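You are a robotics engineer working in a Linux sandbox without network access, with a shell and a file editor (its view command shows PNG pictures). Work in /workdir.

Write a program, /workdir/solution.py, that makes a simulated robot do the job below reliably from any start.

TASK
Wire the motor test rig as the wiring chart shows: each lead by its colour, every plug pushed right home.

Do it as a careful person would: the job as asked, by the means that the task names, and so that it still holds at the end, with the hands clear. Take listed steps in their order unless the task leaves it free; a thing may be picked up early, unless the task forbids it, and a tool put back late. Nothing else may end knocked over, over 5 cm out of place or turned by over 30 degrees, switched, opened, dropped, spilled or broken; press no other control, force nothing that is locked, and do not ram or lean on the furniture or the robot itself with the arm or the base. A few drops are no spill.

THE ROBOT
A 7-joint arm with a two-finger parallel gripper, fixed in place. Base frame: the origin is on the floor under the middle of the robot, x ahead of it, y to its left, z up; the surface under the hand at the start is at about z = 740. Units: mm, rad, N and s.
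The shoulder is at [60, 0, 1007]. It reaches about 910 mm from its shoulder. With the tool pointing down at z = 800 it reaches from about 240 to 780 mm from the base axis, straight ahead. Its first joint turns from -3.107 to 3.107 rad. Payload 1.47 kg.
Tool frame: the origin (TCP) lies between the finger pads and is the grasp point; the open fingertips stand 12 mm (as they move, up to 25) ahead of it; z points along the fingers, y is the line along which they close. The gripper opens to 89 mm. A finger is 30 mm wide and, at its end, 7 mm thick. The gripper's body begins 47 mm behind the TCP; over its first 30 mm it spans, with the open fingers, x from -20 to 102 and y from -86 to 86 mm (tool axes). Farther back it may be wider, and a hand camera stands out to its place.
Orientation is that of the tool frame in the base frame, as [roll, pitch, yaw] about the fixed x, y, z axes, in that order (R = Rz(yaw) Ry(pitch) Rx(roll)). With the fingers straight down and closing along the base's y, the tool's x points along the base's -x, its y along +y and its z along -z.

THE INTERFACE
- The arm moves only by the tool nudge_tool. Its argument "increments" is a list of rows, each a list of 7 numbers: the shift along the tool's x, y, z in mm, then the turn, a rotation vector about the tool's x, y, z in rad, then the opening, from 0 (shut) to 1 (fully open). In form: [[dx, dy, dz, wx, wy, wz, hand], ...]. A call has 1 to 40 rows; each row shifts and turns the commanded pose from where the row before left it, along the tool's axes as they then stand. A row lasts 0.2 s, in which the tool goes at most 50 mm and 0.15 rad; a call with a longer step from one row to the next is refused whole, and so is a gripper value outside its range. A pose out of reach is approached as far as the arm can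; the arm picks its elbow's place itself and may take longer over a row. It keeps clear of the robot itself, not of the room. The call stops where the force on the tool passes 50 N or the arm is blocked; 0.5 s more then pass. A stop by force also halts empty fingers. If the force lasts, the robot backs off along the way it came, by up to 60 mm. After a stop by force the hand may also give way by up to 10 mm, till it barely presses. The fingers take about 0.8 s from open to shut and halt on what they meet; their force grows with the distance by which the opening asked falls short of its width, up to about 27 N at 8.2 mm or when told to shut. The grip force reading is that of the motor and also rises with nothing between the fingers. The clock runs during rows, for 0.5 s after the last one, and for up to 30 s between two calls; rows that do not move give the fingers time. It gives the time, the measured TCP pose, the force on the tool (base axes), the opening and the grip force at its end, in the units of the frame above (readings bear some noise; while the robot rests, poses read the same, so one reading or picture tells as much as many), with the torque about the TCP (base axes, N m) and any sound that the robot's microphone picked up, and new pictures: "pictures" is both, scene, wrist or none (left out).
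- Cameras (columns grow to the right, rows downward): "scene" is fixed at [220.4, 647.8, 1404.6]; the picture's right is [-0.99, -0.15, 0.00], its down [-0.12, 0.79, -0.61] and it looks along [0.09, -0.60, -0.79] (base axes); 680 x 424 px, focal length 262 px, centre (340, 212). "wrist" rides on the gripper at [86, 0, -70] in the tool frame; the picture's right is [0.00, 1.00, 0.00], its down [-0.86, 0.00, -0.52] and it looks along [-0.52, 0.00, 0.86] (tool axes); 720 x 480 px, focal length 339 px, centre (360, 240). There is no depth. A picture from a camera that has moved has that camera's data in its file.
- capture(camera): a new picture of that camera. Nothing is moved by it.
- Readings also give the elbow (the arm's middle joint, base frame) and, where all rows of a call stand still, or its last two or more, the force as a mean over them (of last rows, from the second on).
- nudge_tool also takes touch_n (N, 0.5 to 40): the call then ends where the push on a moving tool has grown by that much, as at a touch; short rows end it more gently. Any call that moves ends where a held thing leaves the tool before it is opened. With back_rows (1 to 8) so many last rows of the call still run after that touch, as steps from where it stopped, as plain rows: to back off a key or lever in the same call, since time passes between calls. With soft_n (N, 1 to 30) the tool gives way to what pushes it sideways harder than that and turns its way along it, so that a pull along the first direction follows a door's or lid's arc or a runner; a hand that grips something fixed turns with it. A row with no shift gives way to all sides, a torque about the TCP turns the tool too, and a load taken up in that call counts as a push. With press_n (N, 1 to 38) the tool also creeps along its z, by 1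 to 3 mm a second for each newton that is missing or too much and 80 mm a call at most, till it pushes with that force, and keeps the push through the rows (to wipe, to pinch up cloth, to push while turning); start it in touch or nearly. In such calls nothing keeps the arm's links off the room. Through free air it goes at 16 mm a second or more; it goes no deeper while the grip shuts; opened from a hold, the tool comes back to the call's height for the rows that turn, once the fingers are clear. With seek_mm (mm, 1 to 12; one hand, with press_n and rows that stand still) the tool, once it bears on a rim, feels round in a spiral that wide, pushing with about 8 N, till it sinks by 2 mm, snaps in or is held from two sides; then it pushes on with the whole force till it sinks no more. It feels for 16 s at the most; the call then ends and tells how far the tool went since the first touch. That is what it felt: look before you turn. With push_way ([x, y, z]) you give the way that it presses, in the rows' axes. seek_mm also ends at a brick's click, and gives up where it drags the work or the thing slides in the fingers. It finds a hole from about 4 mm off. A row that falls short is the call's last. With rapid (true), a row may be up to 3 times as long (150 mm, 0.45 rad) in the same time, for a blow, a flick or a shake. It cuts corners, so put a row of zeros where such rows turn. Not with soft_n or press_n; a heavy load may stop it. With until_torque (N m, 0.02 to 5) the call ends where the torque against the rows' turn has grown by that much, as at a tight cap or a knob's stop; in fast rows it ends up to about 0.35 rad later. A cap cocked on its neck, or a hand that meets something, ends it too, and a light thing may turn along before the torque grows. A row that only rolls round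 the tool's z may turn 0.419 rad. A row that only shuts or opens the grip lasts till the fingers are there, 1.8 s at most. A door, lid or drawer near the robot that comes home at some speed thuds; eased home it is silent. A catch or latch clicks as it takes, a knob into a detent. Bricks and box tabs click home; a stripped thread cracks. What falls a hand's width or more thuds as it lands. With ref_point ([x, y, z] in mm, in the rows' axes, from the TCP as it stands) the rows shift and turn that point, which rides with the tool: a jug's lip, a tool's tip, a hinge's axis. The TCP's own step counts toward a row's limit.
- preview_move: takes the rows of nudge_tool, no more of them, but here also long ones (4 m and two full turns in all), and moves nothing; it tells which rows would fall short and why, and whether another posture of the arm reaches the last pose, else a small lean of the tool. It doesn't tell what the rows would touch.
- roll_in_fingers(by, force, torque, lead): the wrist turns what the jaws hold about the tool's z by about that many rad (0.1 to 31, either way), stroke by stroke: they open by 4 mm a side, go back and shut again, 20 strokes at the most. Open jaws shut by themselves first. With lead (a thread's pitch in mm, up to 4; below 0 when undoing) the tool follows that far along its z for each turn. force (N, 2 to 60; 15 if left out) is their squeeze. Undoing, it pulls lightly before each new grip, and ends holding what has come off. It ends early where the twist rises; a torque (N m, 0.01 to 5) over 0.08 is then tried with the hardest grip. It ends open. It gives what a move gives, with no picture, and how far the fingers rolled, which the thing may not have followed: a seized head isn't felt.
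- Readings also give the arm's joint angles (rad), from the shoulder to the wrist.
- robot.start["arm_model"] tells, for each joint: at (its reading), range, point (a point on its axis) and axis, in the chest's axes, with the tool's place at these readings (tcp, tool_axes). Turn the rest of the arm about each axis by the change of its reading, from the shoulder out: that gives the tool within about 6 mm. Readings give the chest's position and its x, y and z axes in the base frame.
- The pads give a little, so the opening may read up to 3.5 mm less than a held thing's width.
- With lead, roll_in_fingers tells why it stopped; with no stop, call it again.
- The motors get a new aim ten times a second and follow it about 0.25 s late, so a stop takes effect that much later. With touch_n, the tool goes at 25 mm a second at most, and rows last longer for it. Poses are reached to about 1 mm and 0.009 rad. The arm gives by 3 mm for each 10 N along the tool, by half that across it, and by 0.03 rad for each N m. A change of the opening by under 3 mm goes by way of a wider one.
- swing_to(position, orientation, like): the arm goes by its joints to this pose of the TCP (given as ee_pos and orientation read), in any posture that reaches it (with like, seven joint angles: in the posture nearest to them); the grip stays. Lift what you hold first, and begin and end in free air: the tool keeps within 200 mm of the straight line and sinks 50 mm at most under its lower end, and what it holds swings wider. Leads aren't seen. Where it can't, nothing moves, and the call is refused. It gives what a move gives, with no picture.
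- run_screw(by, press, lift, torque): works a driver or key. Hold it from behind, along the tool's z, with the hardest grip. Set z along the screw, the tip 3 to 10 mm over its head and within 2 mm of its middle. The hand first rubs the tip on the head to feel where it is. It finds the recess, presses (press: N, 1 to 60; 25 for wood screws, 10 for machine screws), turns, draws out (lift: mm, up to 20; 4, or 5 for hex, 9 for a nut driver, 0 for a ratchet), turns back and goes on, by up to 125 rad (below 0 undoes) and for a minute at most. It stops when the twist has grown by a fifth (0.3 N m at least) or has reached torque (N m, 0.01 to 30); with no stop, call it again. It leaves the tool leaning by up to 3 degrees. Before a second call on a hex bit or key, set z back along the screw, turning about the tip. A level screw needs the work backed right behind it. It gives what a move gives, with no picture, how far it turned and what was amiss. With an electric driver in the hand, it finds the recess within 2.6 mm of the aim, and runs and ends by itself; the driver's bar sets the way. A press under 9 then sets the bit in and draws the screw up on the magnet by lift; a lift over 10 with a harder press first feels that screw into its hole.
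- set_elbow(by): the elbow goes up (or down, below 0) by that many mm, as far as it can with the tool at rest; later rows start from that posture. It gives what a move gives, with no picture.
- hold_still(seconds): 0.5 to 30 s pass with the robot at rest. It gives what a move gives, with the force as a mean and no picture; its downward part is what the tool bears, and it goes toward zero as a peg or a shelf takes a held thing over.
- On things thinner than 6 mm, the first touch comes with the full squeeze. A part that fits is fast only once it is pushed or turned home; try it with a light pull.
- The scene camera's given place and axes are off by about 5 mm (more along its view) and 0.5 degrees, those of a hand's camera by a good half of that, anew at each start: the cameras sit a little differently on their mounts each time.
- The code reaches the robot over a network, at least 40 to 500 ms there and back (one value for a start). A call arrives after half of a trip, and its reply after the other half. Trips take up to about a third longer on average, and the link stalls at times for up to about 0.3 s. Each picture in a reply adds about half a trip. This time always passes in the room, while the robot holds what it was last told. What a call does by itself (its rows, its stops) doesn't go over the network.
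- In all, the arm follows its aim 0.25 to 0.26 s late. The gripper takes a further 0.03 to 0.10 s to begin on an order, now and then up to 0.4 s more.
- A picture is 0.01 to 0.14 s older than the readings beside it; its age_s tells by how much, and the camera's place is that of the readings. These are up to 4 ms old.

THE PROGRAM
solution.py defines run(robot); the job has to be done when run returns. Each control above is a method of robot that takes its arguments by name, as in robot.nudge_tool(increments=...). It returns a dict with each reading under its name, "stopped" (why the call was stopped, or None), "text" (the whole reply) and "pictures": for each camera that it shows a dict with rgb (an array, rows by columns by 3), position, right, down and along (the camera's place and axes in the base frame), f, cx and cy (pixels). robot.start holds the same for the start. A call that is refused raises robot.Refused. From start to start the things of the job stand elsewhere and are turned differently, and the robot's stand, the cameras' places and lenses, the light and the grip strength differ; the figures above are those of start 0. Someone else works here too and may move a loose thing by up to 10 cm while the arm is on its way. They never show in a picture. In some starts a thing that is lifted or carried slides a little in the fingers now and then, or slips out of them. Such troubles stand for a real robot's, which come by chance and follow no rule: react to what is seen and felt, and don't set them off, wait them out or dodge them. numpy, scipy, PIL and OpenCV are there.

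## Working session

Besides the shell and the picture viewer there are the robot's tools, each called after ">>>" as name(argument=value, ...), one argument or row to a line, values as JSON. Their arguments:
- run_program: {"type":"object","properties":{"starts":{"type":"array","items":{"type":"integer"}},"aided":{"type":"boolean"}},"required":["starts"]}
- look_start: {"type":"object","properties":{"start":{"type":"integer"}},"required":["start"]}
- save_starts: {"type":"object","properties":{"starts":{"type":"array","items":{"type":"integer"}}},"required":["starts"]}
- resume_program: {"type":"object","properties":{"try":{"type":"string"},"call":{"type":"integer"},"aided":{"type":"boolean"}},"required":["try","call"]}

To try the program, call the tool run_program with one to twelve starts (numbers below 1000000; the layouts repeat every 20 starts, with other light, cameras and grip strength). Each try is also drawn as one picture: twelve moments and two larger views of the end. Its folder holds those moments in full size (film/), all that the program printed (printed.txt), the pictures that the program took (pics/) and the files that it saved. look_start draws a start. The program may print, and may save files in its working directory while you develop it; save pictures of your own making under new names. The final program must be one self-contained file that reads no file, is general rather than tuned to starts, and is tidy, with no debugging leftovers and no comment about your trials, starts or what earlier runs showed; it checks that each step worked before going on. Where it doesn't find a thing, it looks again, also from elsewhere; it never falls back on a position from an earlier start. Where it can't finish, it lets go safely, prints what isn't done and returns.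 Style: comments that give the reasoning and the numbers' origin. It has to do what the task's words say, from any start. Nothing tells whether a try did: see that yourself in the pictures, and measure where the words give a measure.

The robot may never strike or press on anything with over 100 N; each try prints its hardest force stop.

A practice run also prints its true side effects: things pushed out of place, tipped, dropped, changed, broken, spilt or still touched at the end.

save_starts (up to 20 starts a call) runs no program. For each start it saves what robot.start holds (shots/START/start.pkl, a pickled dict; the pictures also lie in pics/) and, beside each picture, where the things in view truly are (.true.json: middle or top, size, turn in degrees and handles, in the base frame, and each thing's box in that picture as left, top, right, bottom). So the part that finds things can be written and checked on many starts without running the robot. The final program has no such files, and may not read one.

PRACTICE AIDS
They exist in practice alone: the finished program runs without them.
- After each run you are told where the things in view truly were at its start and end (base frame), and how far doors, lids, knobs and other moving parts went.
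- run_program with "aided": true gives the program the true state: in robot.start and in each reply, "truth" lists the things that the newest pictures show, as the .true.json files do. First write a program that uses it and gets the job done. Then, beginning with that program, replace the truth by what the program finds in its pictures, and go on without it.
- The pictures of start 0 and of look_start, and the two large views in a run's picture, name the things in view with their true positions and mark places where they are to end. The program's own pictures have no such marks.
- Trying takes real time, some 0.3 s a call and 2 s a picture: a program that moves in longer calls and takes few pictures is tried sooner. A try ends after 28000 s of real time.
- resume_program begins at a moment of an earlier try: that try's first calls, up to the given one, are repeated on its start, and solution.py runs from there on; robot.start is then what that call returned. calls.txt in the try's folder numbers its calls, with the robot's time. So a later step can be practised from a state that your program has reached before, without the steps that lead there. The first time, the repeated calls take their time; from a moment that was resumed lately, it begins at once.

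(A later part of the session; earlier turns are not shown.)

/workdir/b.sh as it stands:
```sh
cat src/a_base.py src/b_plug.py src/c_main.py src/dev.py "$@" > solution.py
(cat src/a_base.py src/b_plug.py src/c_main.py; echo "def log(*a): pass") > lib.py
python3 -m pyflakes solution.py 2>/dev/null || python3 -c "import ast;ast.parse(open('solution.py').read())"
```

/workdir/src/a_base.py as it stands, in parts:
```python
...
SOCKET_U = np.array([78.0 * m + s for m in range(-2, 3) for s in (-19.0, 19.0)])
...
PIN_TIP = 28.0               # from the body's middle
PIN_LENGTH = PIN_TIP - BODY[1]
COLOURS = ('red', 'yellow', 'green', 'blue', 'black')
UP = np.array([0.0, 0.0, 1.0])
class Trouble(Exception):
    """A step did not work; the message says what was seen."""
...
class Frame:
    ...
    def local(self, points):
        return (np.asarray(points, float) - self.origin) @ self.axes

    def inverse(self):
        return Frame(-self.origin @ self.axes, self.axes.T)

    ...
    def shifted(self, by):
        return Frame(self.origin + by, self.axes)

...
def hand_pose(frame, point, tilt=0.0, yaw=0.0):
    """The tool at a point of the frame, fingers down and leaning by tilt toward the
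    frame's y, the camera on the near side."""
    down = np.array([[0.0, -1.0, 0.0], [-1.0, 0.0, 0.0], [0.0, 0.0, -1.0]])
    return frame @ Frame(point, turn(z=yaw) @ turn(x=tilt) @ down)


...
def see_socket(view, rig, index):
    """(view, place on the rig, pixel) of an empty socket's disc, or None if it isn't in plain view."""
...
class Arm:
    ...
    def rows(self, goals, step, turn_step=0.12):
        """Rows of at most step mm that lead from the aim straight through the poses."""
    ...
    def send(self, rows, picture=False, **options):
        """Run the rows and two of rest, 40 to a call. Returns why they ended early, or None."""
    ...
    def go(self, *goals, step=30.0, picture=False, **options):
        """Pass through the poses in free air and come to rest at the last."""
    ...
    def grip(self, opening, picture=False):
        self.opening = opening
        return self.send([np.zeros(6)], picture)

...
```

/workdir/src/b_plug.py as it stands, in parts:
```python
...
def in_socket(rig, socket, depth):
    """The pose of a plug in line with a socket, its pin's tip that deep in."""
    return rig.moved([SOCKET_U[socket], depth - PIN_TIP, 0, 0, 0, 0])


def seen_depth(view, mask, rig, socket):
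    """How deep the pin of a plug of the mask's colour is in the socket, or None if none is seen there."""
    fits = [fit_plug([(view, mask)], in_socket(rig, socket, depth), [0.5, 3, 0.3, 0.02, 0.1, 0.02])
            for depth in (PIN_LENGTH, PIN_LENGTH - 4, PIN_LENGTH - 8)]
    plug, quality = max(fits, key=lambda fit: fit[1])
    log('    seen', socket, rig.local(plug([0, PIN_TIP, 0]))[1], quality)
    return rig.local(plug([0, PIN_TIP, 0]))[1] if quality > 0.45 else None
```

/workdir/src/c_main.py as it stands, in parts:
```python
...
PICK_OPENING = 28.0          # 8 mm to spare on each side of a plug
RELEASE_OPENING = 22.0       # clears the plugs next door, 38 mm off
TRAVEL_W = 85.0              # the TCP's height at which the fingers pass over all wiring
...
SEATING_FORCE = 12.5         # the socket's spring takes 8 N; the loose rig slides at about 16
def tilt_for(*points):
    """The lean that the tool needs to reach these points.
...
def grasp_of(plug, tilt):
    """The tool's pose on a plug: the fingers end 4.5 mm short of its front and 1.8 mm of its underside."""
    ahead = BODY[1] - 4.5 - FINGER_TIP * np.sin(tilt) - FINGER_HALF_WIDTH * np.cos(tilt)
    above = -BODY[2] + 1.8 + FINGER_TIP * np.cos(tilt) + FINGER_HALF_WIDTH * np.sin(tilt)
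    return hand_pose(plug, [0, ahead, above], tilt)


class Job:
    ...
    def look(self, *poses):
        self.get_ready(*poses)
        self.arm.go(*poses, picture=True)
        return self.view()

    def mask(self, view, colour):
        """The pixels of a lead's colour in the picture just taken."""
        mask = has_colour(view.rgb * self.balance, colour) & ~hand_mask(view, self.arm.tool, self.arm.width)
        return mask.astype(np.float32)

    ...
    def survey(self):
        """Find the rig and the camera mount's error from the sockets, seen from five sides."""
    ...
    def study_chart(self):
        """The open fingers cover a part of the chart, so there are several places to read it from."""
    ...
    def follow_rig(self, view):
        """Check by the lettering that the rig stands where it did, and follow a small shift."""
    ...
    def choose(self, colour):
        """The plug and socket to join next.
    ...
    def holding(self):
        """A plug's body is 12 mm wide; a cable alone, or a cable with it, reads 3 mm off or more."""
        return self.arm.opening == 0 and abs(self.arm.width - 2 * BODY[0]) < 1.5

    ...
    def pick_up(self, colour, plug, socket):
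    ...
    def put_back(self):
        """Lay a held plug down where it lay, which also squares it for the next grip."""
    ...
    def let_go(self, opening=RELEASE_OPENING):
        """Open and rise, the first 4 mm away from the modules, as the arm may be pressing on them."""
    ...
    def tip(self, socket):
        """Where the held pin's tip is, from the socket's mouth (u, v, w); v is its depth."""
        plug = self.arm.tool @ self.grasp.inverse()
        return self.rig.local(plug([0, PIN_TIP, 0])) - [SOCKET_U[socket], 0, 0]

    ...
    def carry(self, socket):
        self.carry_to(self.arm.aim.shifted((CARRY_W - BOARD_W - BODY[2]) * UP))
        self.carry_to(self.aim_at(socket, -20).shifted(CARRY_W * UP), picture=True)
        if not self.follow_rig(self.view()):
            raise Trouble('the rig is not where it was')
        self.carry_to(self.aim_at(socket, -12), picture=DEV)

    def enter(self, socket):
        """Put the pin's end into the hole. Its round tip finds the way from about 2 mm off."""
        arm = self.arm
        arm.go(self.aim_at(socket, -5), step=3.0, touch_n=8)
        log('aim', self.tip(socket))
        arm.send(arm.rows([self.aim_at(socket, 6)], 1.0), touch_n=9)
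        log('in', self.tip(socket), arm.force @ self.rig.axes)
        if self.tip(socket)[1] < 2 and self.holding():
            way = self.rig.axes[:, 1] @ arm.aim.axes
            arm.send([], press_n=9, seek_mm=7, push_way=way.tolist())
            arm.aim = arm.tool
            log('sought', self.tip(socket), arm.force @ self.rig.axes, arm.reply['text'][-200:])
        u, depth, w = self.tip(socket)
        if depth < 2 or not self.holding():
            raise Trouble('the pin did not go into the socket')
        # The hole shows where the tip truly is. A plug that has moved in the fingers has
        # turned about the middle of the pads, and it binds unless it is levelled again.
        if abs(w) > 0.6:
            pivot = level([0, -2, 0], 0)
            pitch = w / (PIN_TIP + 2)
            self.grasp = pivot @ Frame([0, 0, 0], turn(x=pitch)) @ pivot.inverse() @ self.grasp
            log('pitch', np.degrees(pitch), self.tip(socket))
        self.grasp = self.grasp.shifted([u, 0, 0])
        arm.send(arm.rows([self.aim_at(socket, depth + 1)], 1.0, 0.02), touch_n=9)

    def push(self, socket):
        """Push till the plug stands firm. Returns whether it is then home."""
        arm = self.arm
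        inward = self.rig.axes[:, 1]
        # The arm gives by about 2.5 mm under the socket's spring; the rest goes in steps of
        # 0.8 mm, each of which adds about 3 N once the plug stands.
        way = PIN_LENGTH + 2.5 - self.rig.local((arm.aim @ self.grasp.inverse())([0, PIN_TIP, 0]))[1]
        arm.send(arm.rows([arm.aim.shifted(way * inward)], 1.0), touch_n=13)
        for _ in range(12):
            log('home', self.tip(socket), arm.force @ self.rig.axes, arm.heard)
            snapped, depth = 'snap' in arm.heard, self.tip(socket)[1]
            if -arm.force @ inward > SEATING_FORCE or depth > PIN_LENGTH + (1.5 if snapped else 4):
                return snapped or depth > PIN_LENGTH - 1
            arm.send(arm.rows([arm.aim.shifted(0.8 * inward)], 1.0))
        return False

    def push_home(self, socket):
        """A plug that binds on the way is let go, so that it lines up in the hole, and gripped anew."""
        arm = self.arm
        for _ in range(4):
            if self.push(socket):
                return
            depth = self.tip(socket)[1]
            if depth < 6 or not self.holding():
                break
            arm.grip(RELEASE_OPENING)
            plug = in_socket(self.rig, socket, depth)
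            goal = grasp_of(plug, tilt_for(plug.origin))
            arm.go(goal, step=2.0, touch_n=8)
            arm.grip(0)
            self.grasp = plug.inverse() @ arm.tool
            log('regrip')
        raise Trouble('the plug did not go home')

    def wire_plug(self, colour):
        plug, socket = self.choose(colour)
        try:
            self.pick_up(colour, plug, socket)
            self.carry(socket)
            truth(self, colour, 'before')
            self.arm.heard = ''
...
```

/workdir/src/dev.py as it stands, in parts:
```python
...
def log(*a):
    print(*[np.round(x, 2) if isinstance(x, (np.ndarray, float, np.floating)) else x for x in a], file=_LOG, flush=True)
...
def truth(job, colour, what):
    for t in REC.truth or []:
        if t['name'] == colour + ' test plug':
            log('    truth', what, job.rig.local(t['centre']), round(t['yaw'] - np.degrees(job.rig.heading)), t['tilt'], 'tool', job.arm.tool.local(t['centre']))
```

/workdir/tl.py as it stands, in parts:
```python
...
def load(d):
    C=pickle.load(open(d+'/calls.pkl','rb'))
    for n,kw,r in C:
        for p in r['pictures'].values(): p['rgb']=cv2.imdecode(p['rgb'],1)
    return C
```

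```bash
cd /workdir && ls runs/013_start4 && grep -v '^#' runs/013_start4/log.txt | grep -v 'truth wide\|truth close' | cut -c1-220
```

```text
calls.pkl
calls.txt
film
film.png
log.txt
pics
printed.txt
solution.py
close_in 0.92
rig [466.22 483.25 793.53] -45.57 mount [ 1.19 -0.65  0.91] [-3.84 -4.21 -0.88] 0.24 44 5
{'red': np.float64(-140.0), 'yellow': np.float64(-340.0), 'green': np.float64(138.0), 'blue': np.float64(338.0), 'black': np.float64(2.0)}
{'red': (1, 2), 'yellow': (0, 4), 'green': (5, 8), 'blue': (7, 9), 'black': (3, 6)}
    labels 6 [-0.41 -0.17 -0.  ]
plugs black [(array([-32.1, -74.8, -36. ]), 2), (array([ 32. , -74.8, -36. ]), -2)]
close [-32.07 -74.75 -36.  ] 0.18 1.0
held [ 0.   -6.44 20.57]
ERR (0, 0, 4)
    labels 4 [-0.61 -0.16 -0.  ]
    truth before [-59.01 -37.69   0.47] 0 94 tool [-9.72 -0.49 20.71]
    truth before [ 31.14 -71.44 -35.53] -5 90 tool [ 26.32 -90.85  53.83]
aim [ 0.21 -4.55 -1.1 ]
in [ 0.39  5.29 -1.91] [ 0.9  -2.64 -3.46]
pitch -3.65 [ 0.39  5.24 -0.  ]
home [ 0.22 13.15 -0.12] [  1.81 -11.13   2.48] snap
home [ 0.14 13.19 -0.06] [  1.99 -12.96   1.38] snap
    labels 6 [-0.39 -0.07 -0.  ]
    seen 3 15.12 0.94
    truth seated [-58.56 -11.52   0.47] 0 90 tool [-34.51  -2.04  84.76]
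    truth seated [ 31.14 -71.44 -35.53] -6 90 tool [ 25.19 -91.88 120.76]
    labels 6 [-0.51 -0.03 -0.  ]
plugs black [(array([ 30.4, -73.9, -36. ]), -8)]
close [ 30.33 -73.99 -36.  ] -6.82 1.0
held [ 0.   -6.08 21.37]
ERR (0, 0, -4)
    labels 4 [-0.33 -0.37 -0.  ]
    truth before [-58.56 -11.52   0.47] 0 90 tool [-33.45 118.44  19.83]
    truth before [ 59.78 -36.5    0.47] 0 87 tool [-8.85  0.02 20.98]
aim [ 0.59 -4.92  0.26]
in [0.45 0.21 0.5 ] [ 0.5  -0.49  1.6 ]
sought [0.6  6.62 1.56] [ 0.36 -5.92  2.31] on: [0.0, -0.1, 1006.9]
chest axes: [[1.0, 0.0, 0.0], [0.0, 1.0, 0.0], [0.0, 0.0, 1.0]]
stopped in row 2: it sank and bears again, or is held from two sides; the commanded pose is now the measured one
pitch 2.98 [0.6  6.54 0.  ]
home [-0.23 13.18  0.02] [  0.67 -11.99   4.21] snap
home [-0.23 13.18  0.02] [  0.83 -12.71   4.54] snap
    labels 6 [-0.56  0.18 -0.  ]
    seen 6 18.61 0.96
    truth seated [-58.56 -11.52   0.47] 1 90 tool [-33.37 116.99  83.41]
    truth seated [ 58.83 -11.76   0.47] 0 89 tool [-32.98  -0.4   83.84]
    labels 5 [-0.92  0.23 -0.  ]
plugs green [(array([166.6, -74.5, -36. ]), -1), (array([102.6, -74.5, -36. ]), 1)]
close [102.91 -74.88 -36.  ] 0.22 0.98
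held [ 0.   -5.45 21.87]
ERR (0, 0, 8)
    labels 4 [-0.4  -0.01 -0.  ]
    truth before [ 18.07 -37.63   2.47] 0 97 tool [-8.04 -0.13 21.03]
    truth before [162.64 -68.71 -35.53] -25 90 tool [  28.5  -144.48   54.77]
aim [ 0.01 -5.18  0.51]
in [-0.3  -0.03 -0.54] [ 0.52 -2.19  0.5 ]
sought [ 0.24  6.8  -3.71] [ 0.6  -6.22  0.81] on: [0.0, -0.1, 1006.9]
chest axes: [[1.0, 0.0, 0.0], [0.0, 1.0, 0.0], [0.0, 0.0, 1.0]]
stopped in row 2: it sank and bears again, or is held from two sides; the commanded pose is now the measured one
pitch -7.08 [ 0.23  6.68 -0.  ]
home [ 0.03 13.07 -0.18] [ 1.48 -7.93  3.1 ] snap
home [-0.04 13.64 -0.18] [  1.88 -10.41   3.76] snap
home [-0.   13.59 -0.25] [  2.35 -14.76   6.5 ] snap
    labels 7 [-0.5   0.32 -0.  ]
    seen 5 15.61 0.96
    truth seated [ 19.23 -12.16   0.47] 0 90 tool [-30.9    0.23  82.8 ]
    truth seated [162.64 -68.71 -35.53] -27 90 tool [  25.39 -143.19  119.17]
    labels 5 [-0.19  0.05 -0.  ]
plugs green [(array([160.8, -71.1, -36. ]), -27)]
close [160.34 -71.1  -36.  ] -27.76 1.0
held [ 0.   -6.18 20.27]
ERR (0, 0, -8)
    labels 2 [-0.5 -0.  -0. ]
    truth before [ 19.93 -11.45   0.47] 0 90 tool [-34.34 117.34  15.41]
    truth before [136.86 -36.44  -0.53] 0 82 tool [-9.59  0.44 20.06]
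aim [ 1.24 -4.06 -1.  ]
in [ 0.23 -0.61 -0.81] [ 0.02 -2.4  -0.6 ]
sought [0.4  6.67 3.88] [-0.3  -7.14  1.35] on: [0.0, -0.1, 1006.9]
chest axes: [[1.0, 0.0, 0.0], [0.0, 1.0, 0.0], [0.0, 0.0, 1.0]]
stopped in row 2: it sank and bears again, or is held from two sides; the commanded pose is now the measured one
pitch 7.4 [0.41 6.36 0.02]
home [ 0.18 13.15 -0.1 ] [  0.45 -10.38   5.09] snap
home [ 0.07 13.16 -0.1 ] [  0.27 -12.75   4.57] snap
    labels 4 [-0.34  0.46 -0.  ]
    seen 8 15.69 0.96
    truth seated [ 19.93 -11.45   0.47] 0 90 tool [-33.12 117.23  83.51]
    truth seated [137.32 -11.69   0.47] 0 90 tool [-33.1   -0.16  83.94]
    labels 6 [-0.09  0.23 -0.  ]
plugs red [(array([-103. ,  -74.7,  -36. ]), -1), (array([-167. ,  -74.8,  -36. ]), 1)]
close [-102.84  -74.61  -36.  ] 0.27 0.98
held [ 0.   -5.17 22.77]
ERR (0, 3, 0)
    labels 3 [-0.76 -0.06 -0.  ]
    truth before [-166.86  -72.01  -35.53] 1 90 tool [25.72 70.1  61.55]
    truth before [-97.19 -38.07   3.47] 1 90 tool [-7.99  0.47 22.3 ]
aim [-0.6  -4.41 -0.1 ]
in [-1.46  0.09 -1.1 ] [-0.61 -2.62  0.7 ]
sought [ 0.34  9.1  -3.38] [ 0.1  -6.05  0.1 ] on: [0.0, -0.1, 1006.9]
chest axes: [[1.0, 0.0, 0.0], [0.0, 1.0, 0.0], [0.0, 0.0, 1.0]]
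stopped in row 2: it sank and bears again, or is held from two sides; the commanded pose is now the measured one
pitch -6.46 [ 0.32  9.01 -0.  ]
home [-0.08  9.08 -0.4 ] [ 0.25 -4.17  0.1 ] 
home [ 0.03  9.09 -0.45] [ 1.29 -7.69  1.64] 
home [-0.07  9.11 -0.41] [ 1.4  -9.53  2.37] 
home [-0.07  9.11 -0.51] [  2.02 -10.95   3.74] 
home [-0.03  9.13 -0.47] [  2.86 -11.54   3.52] 
home [-0.13  9.19 -0.56] [  4.23 -14.37   4.7 ] 
regrip
home [ 0.26 12.26  0.1 ] [ 2.63 -8.12  0.73] 
home [-0.05 14.16 -0.1 ] [ 3.28 -7.8   1.01] snap
home [-0.12 14.12 -0.17] [ 2.9  -8.34  1.17] snap
home [-0.01 14.2  -0.17] [  4.04 -12.47   2.8 ] snap
home [-0.15 14.22 -0.13] [  4.52 -14.67   3.29] snap
    labels 5 [-0.26  0.34 -0.  ]
    seen 2 15.51 0.98
    truth seated [-166.16  -71.29  -35.53] 3 90 tool [ 26.69  69.69 119.72]
    truth seated [-96.74 -11.91   0.47] 0 91 tool [-32.86   0.51  83.54]
    labels 5 [-0.1   0.49 -0.  ]
plugs red [(array([-166.9,  -74. ,  -36. ]), 3)]
close [-166.85  -74.3   -36.  ] 2.25 0.96
held [ 0.   -4.82 20.57]
ERR (0, -4, 0)
    labels 2 [-0.25  0.14 -0.  ]
    truth before [-136.07  -39.17   -3.53] 0 90 tool [-7.42  0.57 20.3 ]
    truth before [-96.74 -11.91   0.47] 0 90 tool [-34.64 -38.79  16.32]
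aim [ 0.17 -3.67  0.5 ]
in [-0.74 -0.02  0.64] [ 0.36 -0.63 -0.2 ]
sought [0.4  9.58 4.27] [ 0.73 -6.75  1.73] on: [0.0, -0.1, 1006.9]
chest axes: [[1.0, 0.0, 0.0], [0.0, 1.0, 0.0], [0.0, 0.0, 1.0]]
stopped in row 2: it sank and bears again, or is held from two sides; the commanded pose is now the measured one
pitch 8.16 [0.4  9.25 0.02]
home [-0.09  9.15  0.43] [-1.26 -1.57  0.2 ] 
home [-0.14  9.08  0.45] [-0.73 -3.36  1.45] 
home [-0.1   9.16  0.44] [ 0.84 -7.83  3.94] 
home [-0.1   9.12  0.37] [ 0.71 -7.95  2.67] 
home [-0.1   9.12  0.37] [ 0.96 -7.28  2.91] 
home [-0.13  9.11  0.44] [ 0.8  -9.78  3.38] 
home [-0.06  9.18  0.44] [  1.43 -12.56   5.34] 
regrip
home [-0.29 13.56 -0.14] [ 1.98 -8.03  2.6 ] snap
home [-0.34 14.01 -0.21] [ 2.14 -9.19  3.16] snap
home [-0.41 14.13 -0.04] [  4.32 -14.4    6.09] snap
    labels 4 [-0.5  0.1 -0. ]
    seen 1 15.43 1.0
    truth seated [-136.35  -10.89    0.47] 0 90 tool [-33.41   0.05  83.2 ]
    truth seated [-96.04 -11.19   0.47] 0 90 tool [-33.06 -40.26  83.39]
    labels 4 [-0.66  0.59 -0.  ]
plugs blue [(array([301.9, -74.6, -36. ]), -1), (array([237.7, -74.5, -36. ]), 1)]
close [237.97 -74.62 -36.  ] 0.08 1.0
held [ 0.   -5.15 20.47]
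ERR (3, 0, 0)
    labels 2 [-0.6   0.68 -0.  ]
    truth before [174.31 -33.95   0.47] 1 90 tool [-8.59  0.16 20.54]
    truth before [297.7  -68.07 -35.53] -23 90 tool [  26.1  -123.05   56.57]
aim [-0.53 -4.61 -0.05]
in [0.43 4.31 0.05] [ 1.01 -4.9   3.22]
home [-0.04 10.81 -0.07] [ -0.61 -15.9    6.91] snap
    labels 4 [-0.42  0.73 -0.  ]
    seen 9 15.81 0.98
    truth seated [175.5  -11.3    0.47] 0 90 tool [-33.97  -0.07  83.13]
    truth seated [297.7  -68.07 -35.53] -24 90 tool [  22.62 -122.25  119.44]
    labels 4 [-0.24  0.52 -0.  ]
plugs blue [(array([296.1, -70.7, -36. ]), -23)]
close [295.83 -70.66 -36.  ] -23.87 1.0
held [ 0.   -4.56 21.07]
ERR (-3, 0, 0)
    labels 3 [-0.36  0.64 -0.  ]
    truth before [175.5  -11.3    0.47] 0 90 tool [-36.22 -78.25  22.36]
    truth before [ 97.29 -39.67   1.47] 1 90 tool [-8.34  0.13 21.  ]
aim [ 0.54 -5.81 -0.14]
in [ 0.32  5.37 -0.3 ] [ 1.85 -1.93  2.71]
home [-0.04 13.92 -0.45] [ 0.12 -8.19  2.76] 
home [-0.12 14.42 -0.45] [ 0.43 -7.94  3.07] 
home [ 0.02 15.13 -0.45] [ 0.87 -8.19  2.79] snap
home [ 0.01 15.81 -0.48] [ 0.73 -7.69  3.98] snap
    labels 5 [-0.35  0.47 -0.  ]
    seen 7 14.69 0.91
    truth seated [175.5  -11.3    0.47] 0 90 tool [-35.96 -79.24  82.76]
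    truth seated [ 97.01 -11.38   0.47] 0 90 tool [-35.74  -0.75  82.73]
    labels 4 [-0.25  0.37 -0.  ]
plugs yellow [(array([-301.6,  -74.7,  -36. ]), 3), (array([-237.4,  -74.8,  -36. ]), -3)]
close [-238.05  -74.99  -36.  ] 0.5 0.98
held [ 0.   -3.81 21.57]
ERR (0, 0, 12)
    labels 2 [-0.18  0.91 -0.  ]
    truth before [-297.7   -69.78  -35.53] 19 90 tool [ 32.98 121.13  50.75]
    truth before [-177.11  -36.75    1.47] 1 102 tool [-6.51  0.45 21.11]
aim [-0.2  -5.23 -1.07]
in [-0.72  0.54 -0.3 ] [ 0.44 -1.83  0.8 ]
sought [-7.91  3.85 -0.9 ] [ 0.05 -7.76  0.95] about the tool's z of: [6.283, -0.873]
the tool went since the first touch: [-2.6, 7.2, -0.1]
chest position: [0.0, -0.2, 1006.9]
chest axes: [[1.0, 0.0, 0.0], [0.0, 1.0, 0.0001], [0.0, -0.0001, 1.0]]
pitch -1.72 [-7.91  3.84 -0.  ]
home [-1.79 10.6  -3.21] [  3.79 -17.99  -5.26] 
regrip
home [-0.56 15.55  0.25] [ 1.07 -6.04  1.98] 
home [-0.63 15.62  0.25] [ 1.16 -5.7   1.81] 
home [-0.58 15.65  0.13] [ 2.54 -9.    3.03] 
home [-0.55 15.57  0.15] [  2.64 -10.49   2.17] 
home [-0.61 15.52  0.09] [  3.32 -13.06   4.1 ] 
    labels 4 [-0.17  0.33 -0.  ]
    seen 0 14.0 0.0
    truth seated [-298.41  -69.08  -35.53] 21 90 tool [ 26.67 122.78 120.92]
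    truth seated [-192.79  -24.18  -35.53] 0 90 tool [-18.63  17.32 120.88]
    labels 4 [-0.67  0.72 -0.  ]
plugs yellow [(array([-297.7,  -71.4,  -36. ]), 19), (array([-192.8,  -27.4,  -36. ]), -2)]
close [-297.81  -71.45  -36.  ] 20.86 1.0
held [ 0.   -5.23 22.27]
ERR (0, 8, 0)
    labels 4 [-0.59  0.89 -0.  ]
    truth before [-18.71 -36.58   9.47] 0 90 tool [-8.34  0.08 21.87]
    truth before [-168.75  -23.94  -35.53] 196 90 tool [-20.55 150.24  66.6 ]
aim [ 0.55 -4.79  0.5 ]
in [ 0.54  0.24 -0.5 ] [-0.06 -1.2   0.8 ]
sought [-5.4   0.94  3.29] [-0.19 -7.78  0.37] about the tool's z of: [6.283, -0.524]
the tool went since the first touch: [-3.6, 5.1, 4.6]
chest position: [-0.1, -0.1, 1006.9]
chest axes: [[1.0, 0.0, 0.0001], [0.0, 1.0, 0.0], [-0.0001, 0.0, 1.0]]
TROUBLE the pin did not go into the socket
    labels 4 [-0.59  1.   -0.  ]
plugs yellow [(array([-298.2,  -62.5,  -36. ]), 18), (array([-193.4,  -33.8,  -36. ]), 9)]
close [-298.1  -62.7  -36. ] 20.77 1.0
held [ 0.   -6.51 21.17]
ERR (0, 0, 0)
    labels 4 [-0.39  0.92 -0.  ]
    truth before [-20.11 -38.01   0.47] 0 92 tool [-9.45  0.05 20.78]
    truth before [-170.84  -27.5   -35.53] 195 90 tool [-19.76 150.82  56.67]
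aim [-0.45 -5.1  -0.18]
in [ 0.29  4.15 -0.52] [-1.25 -2.01 -1.6 ]
home [-0.05 12.8  -0.39] [ 0.61 -8.28  0.74] 
home [-0.05 13.21 -0.43] [ 0.1  -7.95 -0.03] snap
home [-0.05 13.4  -0.36] [ 0.53 -8.16 -0.41] snap
home [-0.06 14.39 -0.06] [ 0.3  -8.36 -1.38] snap
home [-0.06 14.42 -0.03] [-0.87 -9.79 -0.88] snap
home [-0.08 14.49 -0.03] [  0.42 -11.98   1.19] snap
home [-0.08 14.49 -0.03] [  0.95 -12.23   1.19] snap
home [-0.14 14.57 -0.13] [  1.73 -17.7    3.26] snap
    labels 7 [-0.54  1.33 -0.  ]
    seen 4 13.35 1.0
    truth seated [-17.72 -11.74   0.47] 0 90 tool [-36.5    2.07  83.13]
    truth seated [-170.27  -28.98  -35.53] 197 90 tool [-19.67 154.68 119.07]
    labels 2 [ 0.17 -0.49 -0.  ]
    seen 1 13.28 0.64
    seen 2 14.43 0.49
    seen 0 14.0 0.0
    seen 3 15.0 0.69
    truth seated [-136.52  -11.64    0.47] 0 90 tool [-32.58  16.97  86.87]
    truth seated [-96.21 -11.9    0.47] 1 90 tool [-32.31 -23.34  86.93]
    truth seated [-136.52  -11.64    0.47] 0 90 tool [-32.58  16.97  86.87]
    truth seated [-96.21 -11.9    0.47] 1 90 tool [-32.31 -23.34  86.93]
    truth seated [-17.72 -11.74   0.47] 0 90 tool [ -32.45 -101.83   87.06]
    truth seated [-170.27  -28.98  -35.53] 197 90 tool [-15.14  50.78 122.77]
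    truth seated [-58.03 -11.48   0.47] 1 90 tool [-32.72 -61.52  87.  ]
    truth seated [ 59.36 -11.6    0.47] 0 90 tool [ -32.58 -178.91   87.18]
    labels 4 [ 0.17 -0.43 -0.  ]
    seen 4 12.88 0.55
    seen 5 14.83 0.54
    truth seated [-17.72 -11.74   0.47] 0 90 tool [-33.08  18.31  82.17]
    truth seated [-170.27  -28.98  -35.53] 197 90 tool [-15.76 170.93 117.88]
    truth seated [ 19.77 -12.04   0.47] 0 90 tool [-32.77 -19.17  82.23]
    truth seated [137.85 -11.45   0.47] 0 90 tool [ -33.34 -137.26   82.42]
    labels 2 [-0.12 -0.01 -0.  ]
    seen 8 15.12 0.59
    seen 7 14.17 0.59
    seen 9 13.71 0.78
    seen 6 14.72 0.88
    truth seated [ 19.77 -12.04   0.47] 0 90 tool [-31.65  97.92  88.79]
    truth seated [137.85 -11.45   0.47] 0 90 tool [-32.46 -20.17  88.97]
    truth seated [175.34 -11.74   0.47] 0 90 tool [-32.23 -57.65  89.03]
    truth seated [ 98.26 -11.88   0.47] 1 90 tool [-31.95  19.43  88.91]
    truth seated [175.34 -11.74   0.47] 0 90 tool [-32.23 -57.65  89.03]
    truth seated [ 98.26 -11.88   0.47] 1 90 tool [-31.95  19.43  88.91]
    truth seated [-58.03 -11.48   0.47] 1 90 tool [-32.07 175.71  88.66]
    truth seated [ 59.36 -11.6    0.47] 0 90 tool [-32.16  58.32  88.85]
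real 764.21 cpu 32.52
```

```bash
cd /workdir && cat ev.py; cat an10.py; cat an13.py; cat mont.py; cat tl.py
```

```text
"""evaluate aided runs: final plug positions and in-hand drift"""
from lib import *
import pickle,sys,glob
np.set_printoptions(suppress=True,linewidth=200,precision=1)
def fr(r): return Frame(r['ee_pos'], Rotation.from_euler('xyz', r['orientation']).as_matrix())
for d in sys.argv[1:]:
    C=pickle.load(open(d+'/calls.pkl','rb'))
    T=[r['truth'] for n,k,r in C if r['pictures']]
    rigs=[t for tt in T for t in tt if t['name']=='motor test rig']
    P=[t for t in T[-1] if 'plug' in t['name']]
    c=np.array([p['centre'] for p in P])
    if len(P)<10: print(d,'plugs',len(P));continue
    dirn=np.linalg.svd(c-c.mean(0))[2][0]; n=np.cross(dirn,[0,0,1]); n*=np.sign(n@(c.mean(0)-SHOULDER))
    v=(c-c.mean(0))@n; v-=np.median(v)
    print(d,'rig moved',np.array(rigs[-1]['centre'])-rigs[0]['centre'],'v',v)
    last=None
    for k,(n_,kw,r) in enumerate(C):
        if r['pictures'] and 10<r['gripper_width']<14:
            f=fr(r); L=[(np.linalg.norm(f.local(t['centre'])-[-7,0,21]),t) for t in r['truth'] if 'plug' in t['name']]
            e,t=min(L,key=lambda x:x[0]); p=f.local(t['centre']); tilt=t['tilt']
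            if last is not None and last[0]==k-1 or (last is not None and k-last[0]<=2):
                if np.linalg.norm(p-last[1])>1.7 or abs(tilt-last[2])>2: print('   slip',k,t['name'],last[1],p,last[2],tilt)
            last=(k,p,tilt)
from lib import *
import pickle,sys,re
np.set_printoptions(suppress=True,linewidth=200,precision=2)
def fr(r): return Frame(r['ee_pos'], Rotation.from_euler('xyz', r['orientation']).as_matrix())
d=sys.argv[1];C=pickle.load(open(d+'/calls.pkl','rb'))
m=re.search(r'rig \[(.*?)\] (\S+)',open(d+'/log.txt').read());rig=level(list(map(float,m[1].split())),np.radians(float(m[2])))
for k in range(int(sys.argv[2]),int(sys.argv[3])):
    n,kw,r=C[k]
    if 'ee_pos' not in r: continue
    f=fr(r);F=np.array(r.get('mean force',r['contact_force']))
    ex=''
    if r['pictures']:
        L=[(np.linalg.norm(f.local(t['centre'])-[-7,0,21]),t) for t in r['truth'] if 'plug' in t['name']]
        e,t=min(L,key=lambda x:x[0]); ex=(f.local(t['centre']),t['tilt'],t['foot_top_z'])
    print(k,r['time'],rig.local(f.origin),'pitch',round(np.degrees(np.arcsin(f.axes[:,2]@rig.axes[:,1])),1),'F',F@rig.axes,'T',np.array(r['torque'])@rig.axes,r['gripper_width'],r['grip_force'],r.get('heard',''),(r['stopped'] or '')[:12],*ex)
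from lib import *
import tl,sys,re,glob
np.set_printoptions(suppress=True,linewidth=200,precision=1)
def fr(r): return Frame(r['ee_pos'], Rotation.from_euler('xyz', r['orientation']).as_matrix())
def setup(d):
    C=tl.load(d);txt=open(d+'/log.txt').read()
    m=re.search(r'mount \[(.*?)\] \[(.*?)\]',txt)
    mount=np.array(m[1].split()+m[2].split(),float)*[1,1,1,1e-3,1e-3,1e-3]
    m=re.search(r'rig \[(.*?)\] (\S+)',txt);rig=level(list(map(float,m[1].split())),np.radians(float(m[2])))
    return C,mount,rig
if __name__=='__main__':
  out=[]
  for d in sys.argv[1:]:
    C,mount,rig=setup(d)
    v=View(C[4][2]['pictures']['wrist'],mount)
    out.append(v.sample(v.rgb,plane_grid(rig,np.arange(-200,200,.4),np.arange(44,-12,-.4),2)))
    v=View(C[3][2]['pictures']['wrist'],mount)
    sheet = rig.moved([0, CHART_V, CHART_W, -CHART_LEAN, 0, 0])
    out[-1]=np.hstack([out[-1],v.sample(v.rgb,plane_grid(sheet,np.arange(-250,250,1.1),np.arange(77,-77,-1.1)[:140],2))])
  cv2.imwrite('/tmp/m.png',np.vstack(out)[...,::-1].astype(np.uint8))
import sys
from PIL import Image
out=sys.argv[1]; cols=int(sys.argv[2]); ims=[Image.open(f) for f in sys.argv[3:]]
w=max(i.width for i in ims);h=max(i.height for i in ims)
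M=Image.new('RGB',(w*cols,h*((len(ims)+cols-1)//cols)))
for k,i in enumerate(ims): M.paste(i,((k%cols)*w,(k//cols)*h))
M.save(out)
import pickle,glob,cv2,numpy as np,re
np.set_printoptions(suppress=True,linewidth=200,precision=2)
def load(d):
    C=pickle.load(open(d+'/calls.pkl','rb'))
    for n,kw,r in C:
        for p in r['pictures'].values(): p['rgb']=cv2.imdecode(p['rgb'],1)
    return C
```

```bash
cd /workdir && python3 - <<'E'
import re
p='src/c_main.py';s=open(p).read()
a=s.index("        u, depth, w = self.tip(socket)\n        if depth < 2 or not self.holding():")
s=s.replace("""        u, depth, w = self.tip(socket)
        if depth < 2 or not self.holding():
""","""        u, depth, w = self.tip(socket)
        # The pads centre the plug, so whatever gave way more than 3 mm to the side is not the hole.
        if depth < 2 or abs(u) > 3 or not self.holding():
""")
a=s.index("    def push(self, socket):")
s=s[:a]+'''    def push(self, socket):
        """Push till the plug stands firm. Returns whether the socket's catch has snapped."""
        arm = self.arm
        inward = self.rig.axes[:, 1]
        # The arm gives by about 2.5 mm under the socket's spring; the rest goes in steps of
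        # 0.8 mm, each of which adds about 3 N once the plug stands.
        way = PIN_LENGTH + 2.5 - self.rig.local((arm.aim @ self.grasp.inverse())([0, PIN_TIP, 0]))[1]
        arm.send(arm.rows([arm.aim.shifted(way * inward)], 1.0), touch_n=13)
        for _ in range(14):
            log('home', self.tip(socket), arm.force @ self.rig.axes, arm.heard)
            if -arm.force @ inward > SEATING_FORCE or self.tip(socket)[1] > PIN_LENGTH + 5:
                break
            arm.send(arm.rows([arm.aim.shifted(0.8 * inward)], 1.0))
        return 'snap' in arm.heard

    def grip_in_socket(self, socket, depth):
        """Take a fresh, square grip of a plug that the socket bears."""
        arm = self.arm
        plug = in_socket(self.rig, socket, depth)
        goal = grasp_of(plug, tilt_for(plug.origin))
        arm.grip(RELEASE_OPENING)
        if self.rig.local(arm.tool.origin)[2] > self.rig.local(goal.origin)[2] + 20:
            arm.go(goal.shifted(30 * UP))
        arm.go(goal, step=2.0, touch_n=6)
        arm.grip(0)
        if not self.holding():
            raise Trouble('no plug was felt in the socket')
        self.grasp = plug.inverse() @ arm.tool
        log('regrip')

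    def push_home(self, socket):
        """A plug that binds on the way is let go, so that it lines up in the hole, and gripped anew."""
        for _ in range(2):
            if self.push(socket):
                return
            depth = self.tip(socket)[1]
            if depth < 6 or not self.holding():
                raise Trouble('the plug did not go home')
            self.grip_in_socket(socket, min(depth, PIN_LENGTH))
        self.push(socket)

    def wire_plug(self, colour):
        plug, socket = self.choose(colour)
        try:
            self.pick_up(colour, plug, socket)
            self.carry(socket)
            truth(self, colour, 'before')
            self.arm.heard = ''
            self.enter(socket)
            self.push_home(socket)
            self.filled.add(socket)
        except Trouble:
            self.put_back()
            raise
        finally:
            self.trail = []
            self.let_go()
        self.inspect(colour, socket)

    # ------------------------------------------------------------ checking

    def depth_in(self, colour, socket):
        """How deep the plug is seen to be in the socket: 0 if that is empty, None if it is hidden."""
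        u = SOCKET_U[socket]
        for v, w, tilt in [(-45, TRAVEL_W, 0.0), (-85, TRAVEL_W, 0.0), (-60, TRAVEL_W + 10, 0.35)]:
            view = self.look(hand_pose(self.rig, [u, v, w], max(tilt, tilt_for(self.rig([u, -20, 0])))))
            self.follow_rig(view)
            if see_socket(view, self.rig, socket):
                return 0.0
            depth = seen_depth(view, self.mask(view, colour), self.rig, socket)
            if depth is not None:
                return depth
        return None

    def inspect(self, colour, socket):
        """Look at a plug that should be in. One that stands out is pushed again, one that is gone is due again."""
        for _ in range(3):
            depth = self.depth_in(colour, socket)
            log('inspect', colour, socket, depth)
            if depth is not None and depth > PIN_LENGTH - 2:     # the picture is good to about 1.5 mm
                return
            if depth == 0:
                break
            try:
                self.grip_in_socket(socket, depth or PIN_LENGTH)
                self.push(socket)
                if depth is None:
                    return
            except Trouble:
                break
            finally:
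                self.let_go()
        self.filled.discard(socket)
        raise Trouble(f'socket {socket + 1} does not have its plug home')

    def run(self):
        self.survey()
        self.study_chart()
        self.arm.opening = PICK_OPENING
        # From the middle outward, so that no cable hangs over a lead that still lies on the board.
        for colour in sorted(COLOURS, key=lambda colour: abs(self.places[colour])):
            for attempt in range(8):
                if set(self.chart[colour]) <= self.filled:
                    break
                try:
                    self.wire_plug(colour)
                except Trouble as trouble:
                    print(colour, round(self.arm.reply['time']), str(trouble)[:70])
                    log('TROUBLE', trouble)
        for socket, colour in sorted((socket, colour) for colour, ends in self.chart.items() for socket in ends):
            try:
                self.inspect(colour, socket)
            except Trouble as trouble:
                print(colour, round(self.arm.reply['time']), str(trouble)[:70])
        self.look(hand_pose(self.rig, [0, -130, 160], 0.2))
        print('filled', len(self.filled))


def run(robot):
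    Job(robot).run()
'''
open(p,'w').write(s)
E
sh b.sh; python3 - <<'E'
import json,glob
t=json.load(open(glob.glob('/workdir/shots/4/**/*scene*.true.json',recursive=True)[0]))
for x in (t if isinstance(t,list) else t.get('things',t)): print({k:v for k,v in x.items() if k!='box'})
E
```

```text
{'name': 'red test lead', 'centre': [252.0, 461.0, 755.0], 'corners': [[201.0, 450.0, 754.0], [248.0, 405.0, 754.0], [326.0, 489.0, 758.0], [281.0, 535.0, 758.0]], 'top_z': 758.0}
{'name': 'red test plug', 'centre': [298.0, 552.0, 758.0], 'size': [12.0, 12.0, 52.0], 'yaw': -46.0, 'tilt': 90, 'foot_top_z': [752.0, 764.0]}
{'name': 'red test plug', 'centre': [343.0, 506.0, 758.0], 'size': [12.0, 12.0, 52.0], 'yaw': -46.0, 'tilt': 90, 'foot_top_z': [752.0, 764.0]}
{'name': 'yellow test lead', 'centre': [157.0, 558.0, 755.0], 'corners': [[103.0, 550.0, 754.0], [145.0, 506.0, 754.0], [231.0, 586.0, 758.0], [187.0, 631.0, 758.0]], 'top_z': 758.0}
{'name': 'yellow test plug', 'centre': [204.0, 648.0, 758.0], 'size': [12.0, 12.0, 52.0], 'yaw': -46.0, 'tilt': 90, 'foot_top_z': [752.0, 764.0]}
{'name': 'yellow test plug', 'centre': [249.0, 602.0, 758.0], 'size': [12.0, 12.0, 52.0], 'yaw': -46.0, 'tilt': 90, 'foot_top_z': [752.0, 764.0]}
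{'name': 'green test lead', 'centre': [441.0, 268.0, 755.0], 'corners': [[387.0, 270.0, 754.0], [437.0, 214.0, 754.0], [515.0, 297.0, 758.0], [470.0, 342.0, 758.0]], 'top_z': 758.0}
{'name': 'green test plug', 'centre': [487.0, 359.0, 758.0], 'size': [12.0, 12.0, 52.0], 'yaw': -46.0, 'tilt': 90, 'foot_top_z': [752.0, 764.0]}
{'name': 'green test plug', 'centre': [532.0, 313.0, 758.0], 'size': [12.0, 12.0, 52.0], 'yaw': -46.0, 'tilt': 90, 'foot_top_z': [752.0, 764.0]}
{'name': 'blue test lead', 'centre': [536.0, 172.0, 755.0], 'corners': [[484.0, 165.0, 754.0], [536.0, 117.0, 754.0], [610.0, 200.0, 758.0], [565.0, 246.0, 758.0]], 'top_z': 758.0}
{'name': 'blue test plug', 'centre': [582.0, 263.0, 758.0], 'size': [12.0, 12.0, 52.0], 'yaw': -46.0, 'tilt': 90, 'foot_top_z': [752.0, 764.0]}
{'name': 'blue test plug', 'centre': [627.0, 217.0, 758.0], 'size': [12.0, 12.0, 52.0], 'yaw': -46.0, 'tilt': 90, 'foot_top_z': [752.0, 764.0]}
{'name': 'black test lead', 'centre': [346.0, 365.0, 755.0], 'corners': [[292.0, 366.0, 754.0], [342.0, 310.0, 754.0], [421.0, 393.0, 758.0], [376.0, 439.0, 758.0]], 'top_z': 758.0}
{'name': 'black test plug', 'centre': [393.0, 455.0, 758.0], 'size': [12.0, 12.0, 52.0], 'yaw': -46.0, 'tilt': 90, 'foot_top_z': [752.0, 764.0]}
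{'name': 'black test plug', 'centre': [438.0, 410.0, 758.0], 'size': [12.0, 12.0, 52.0], 'yaw': -46.0, 'tilt': 90, 'foot_top_z': [752.0, 764.0]}
{'name': 'motor test rig', 'centre': [413.0, 431.0, 801.0], 'size': [720.0, 320.0, 122.0], 'yaw': -46.0, 'tilt': 0, 'foot_top_z': [740.0, 862.0]}
```

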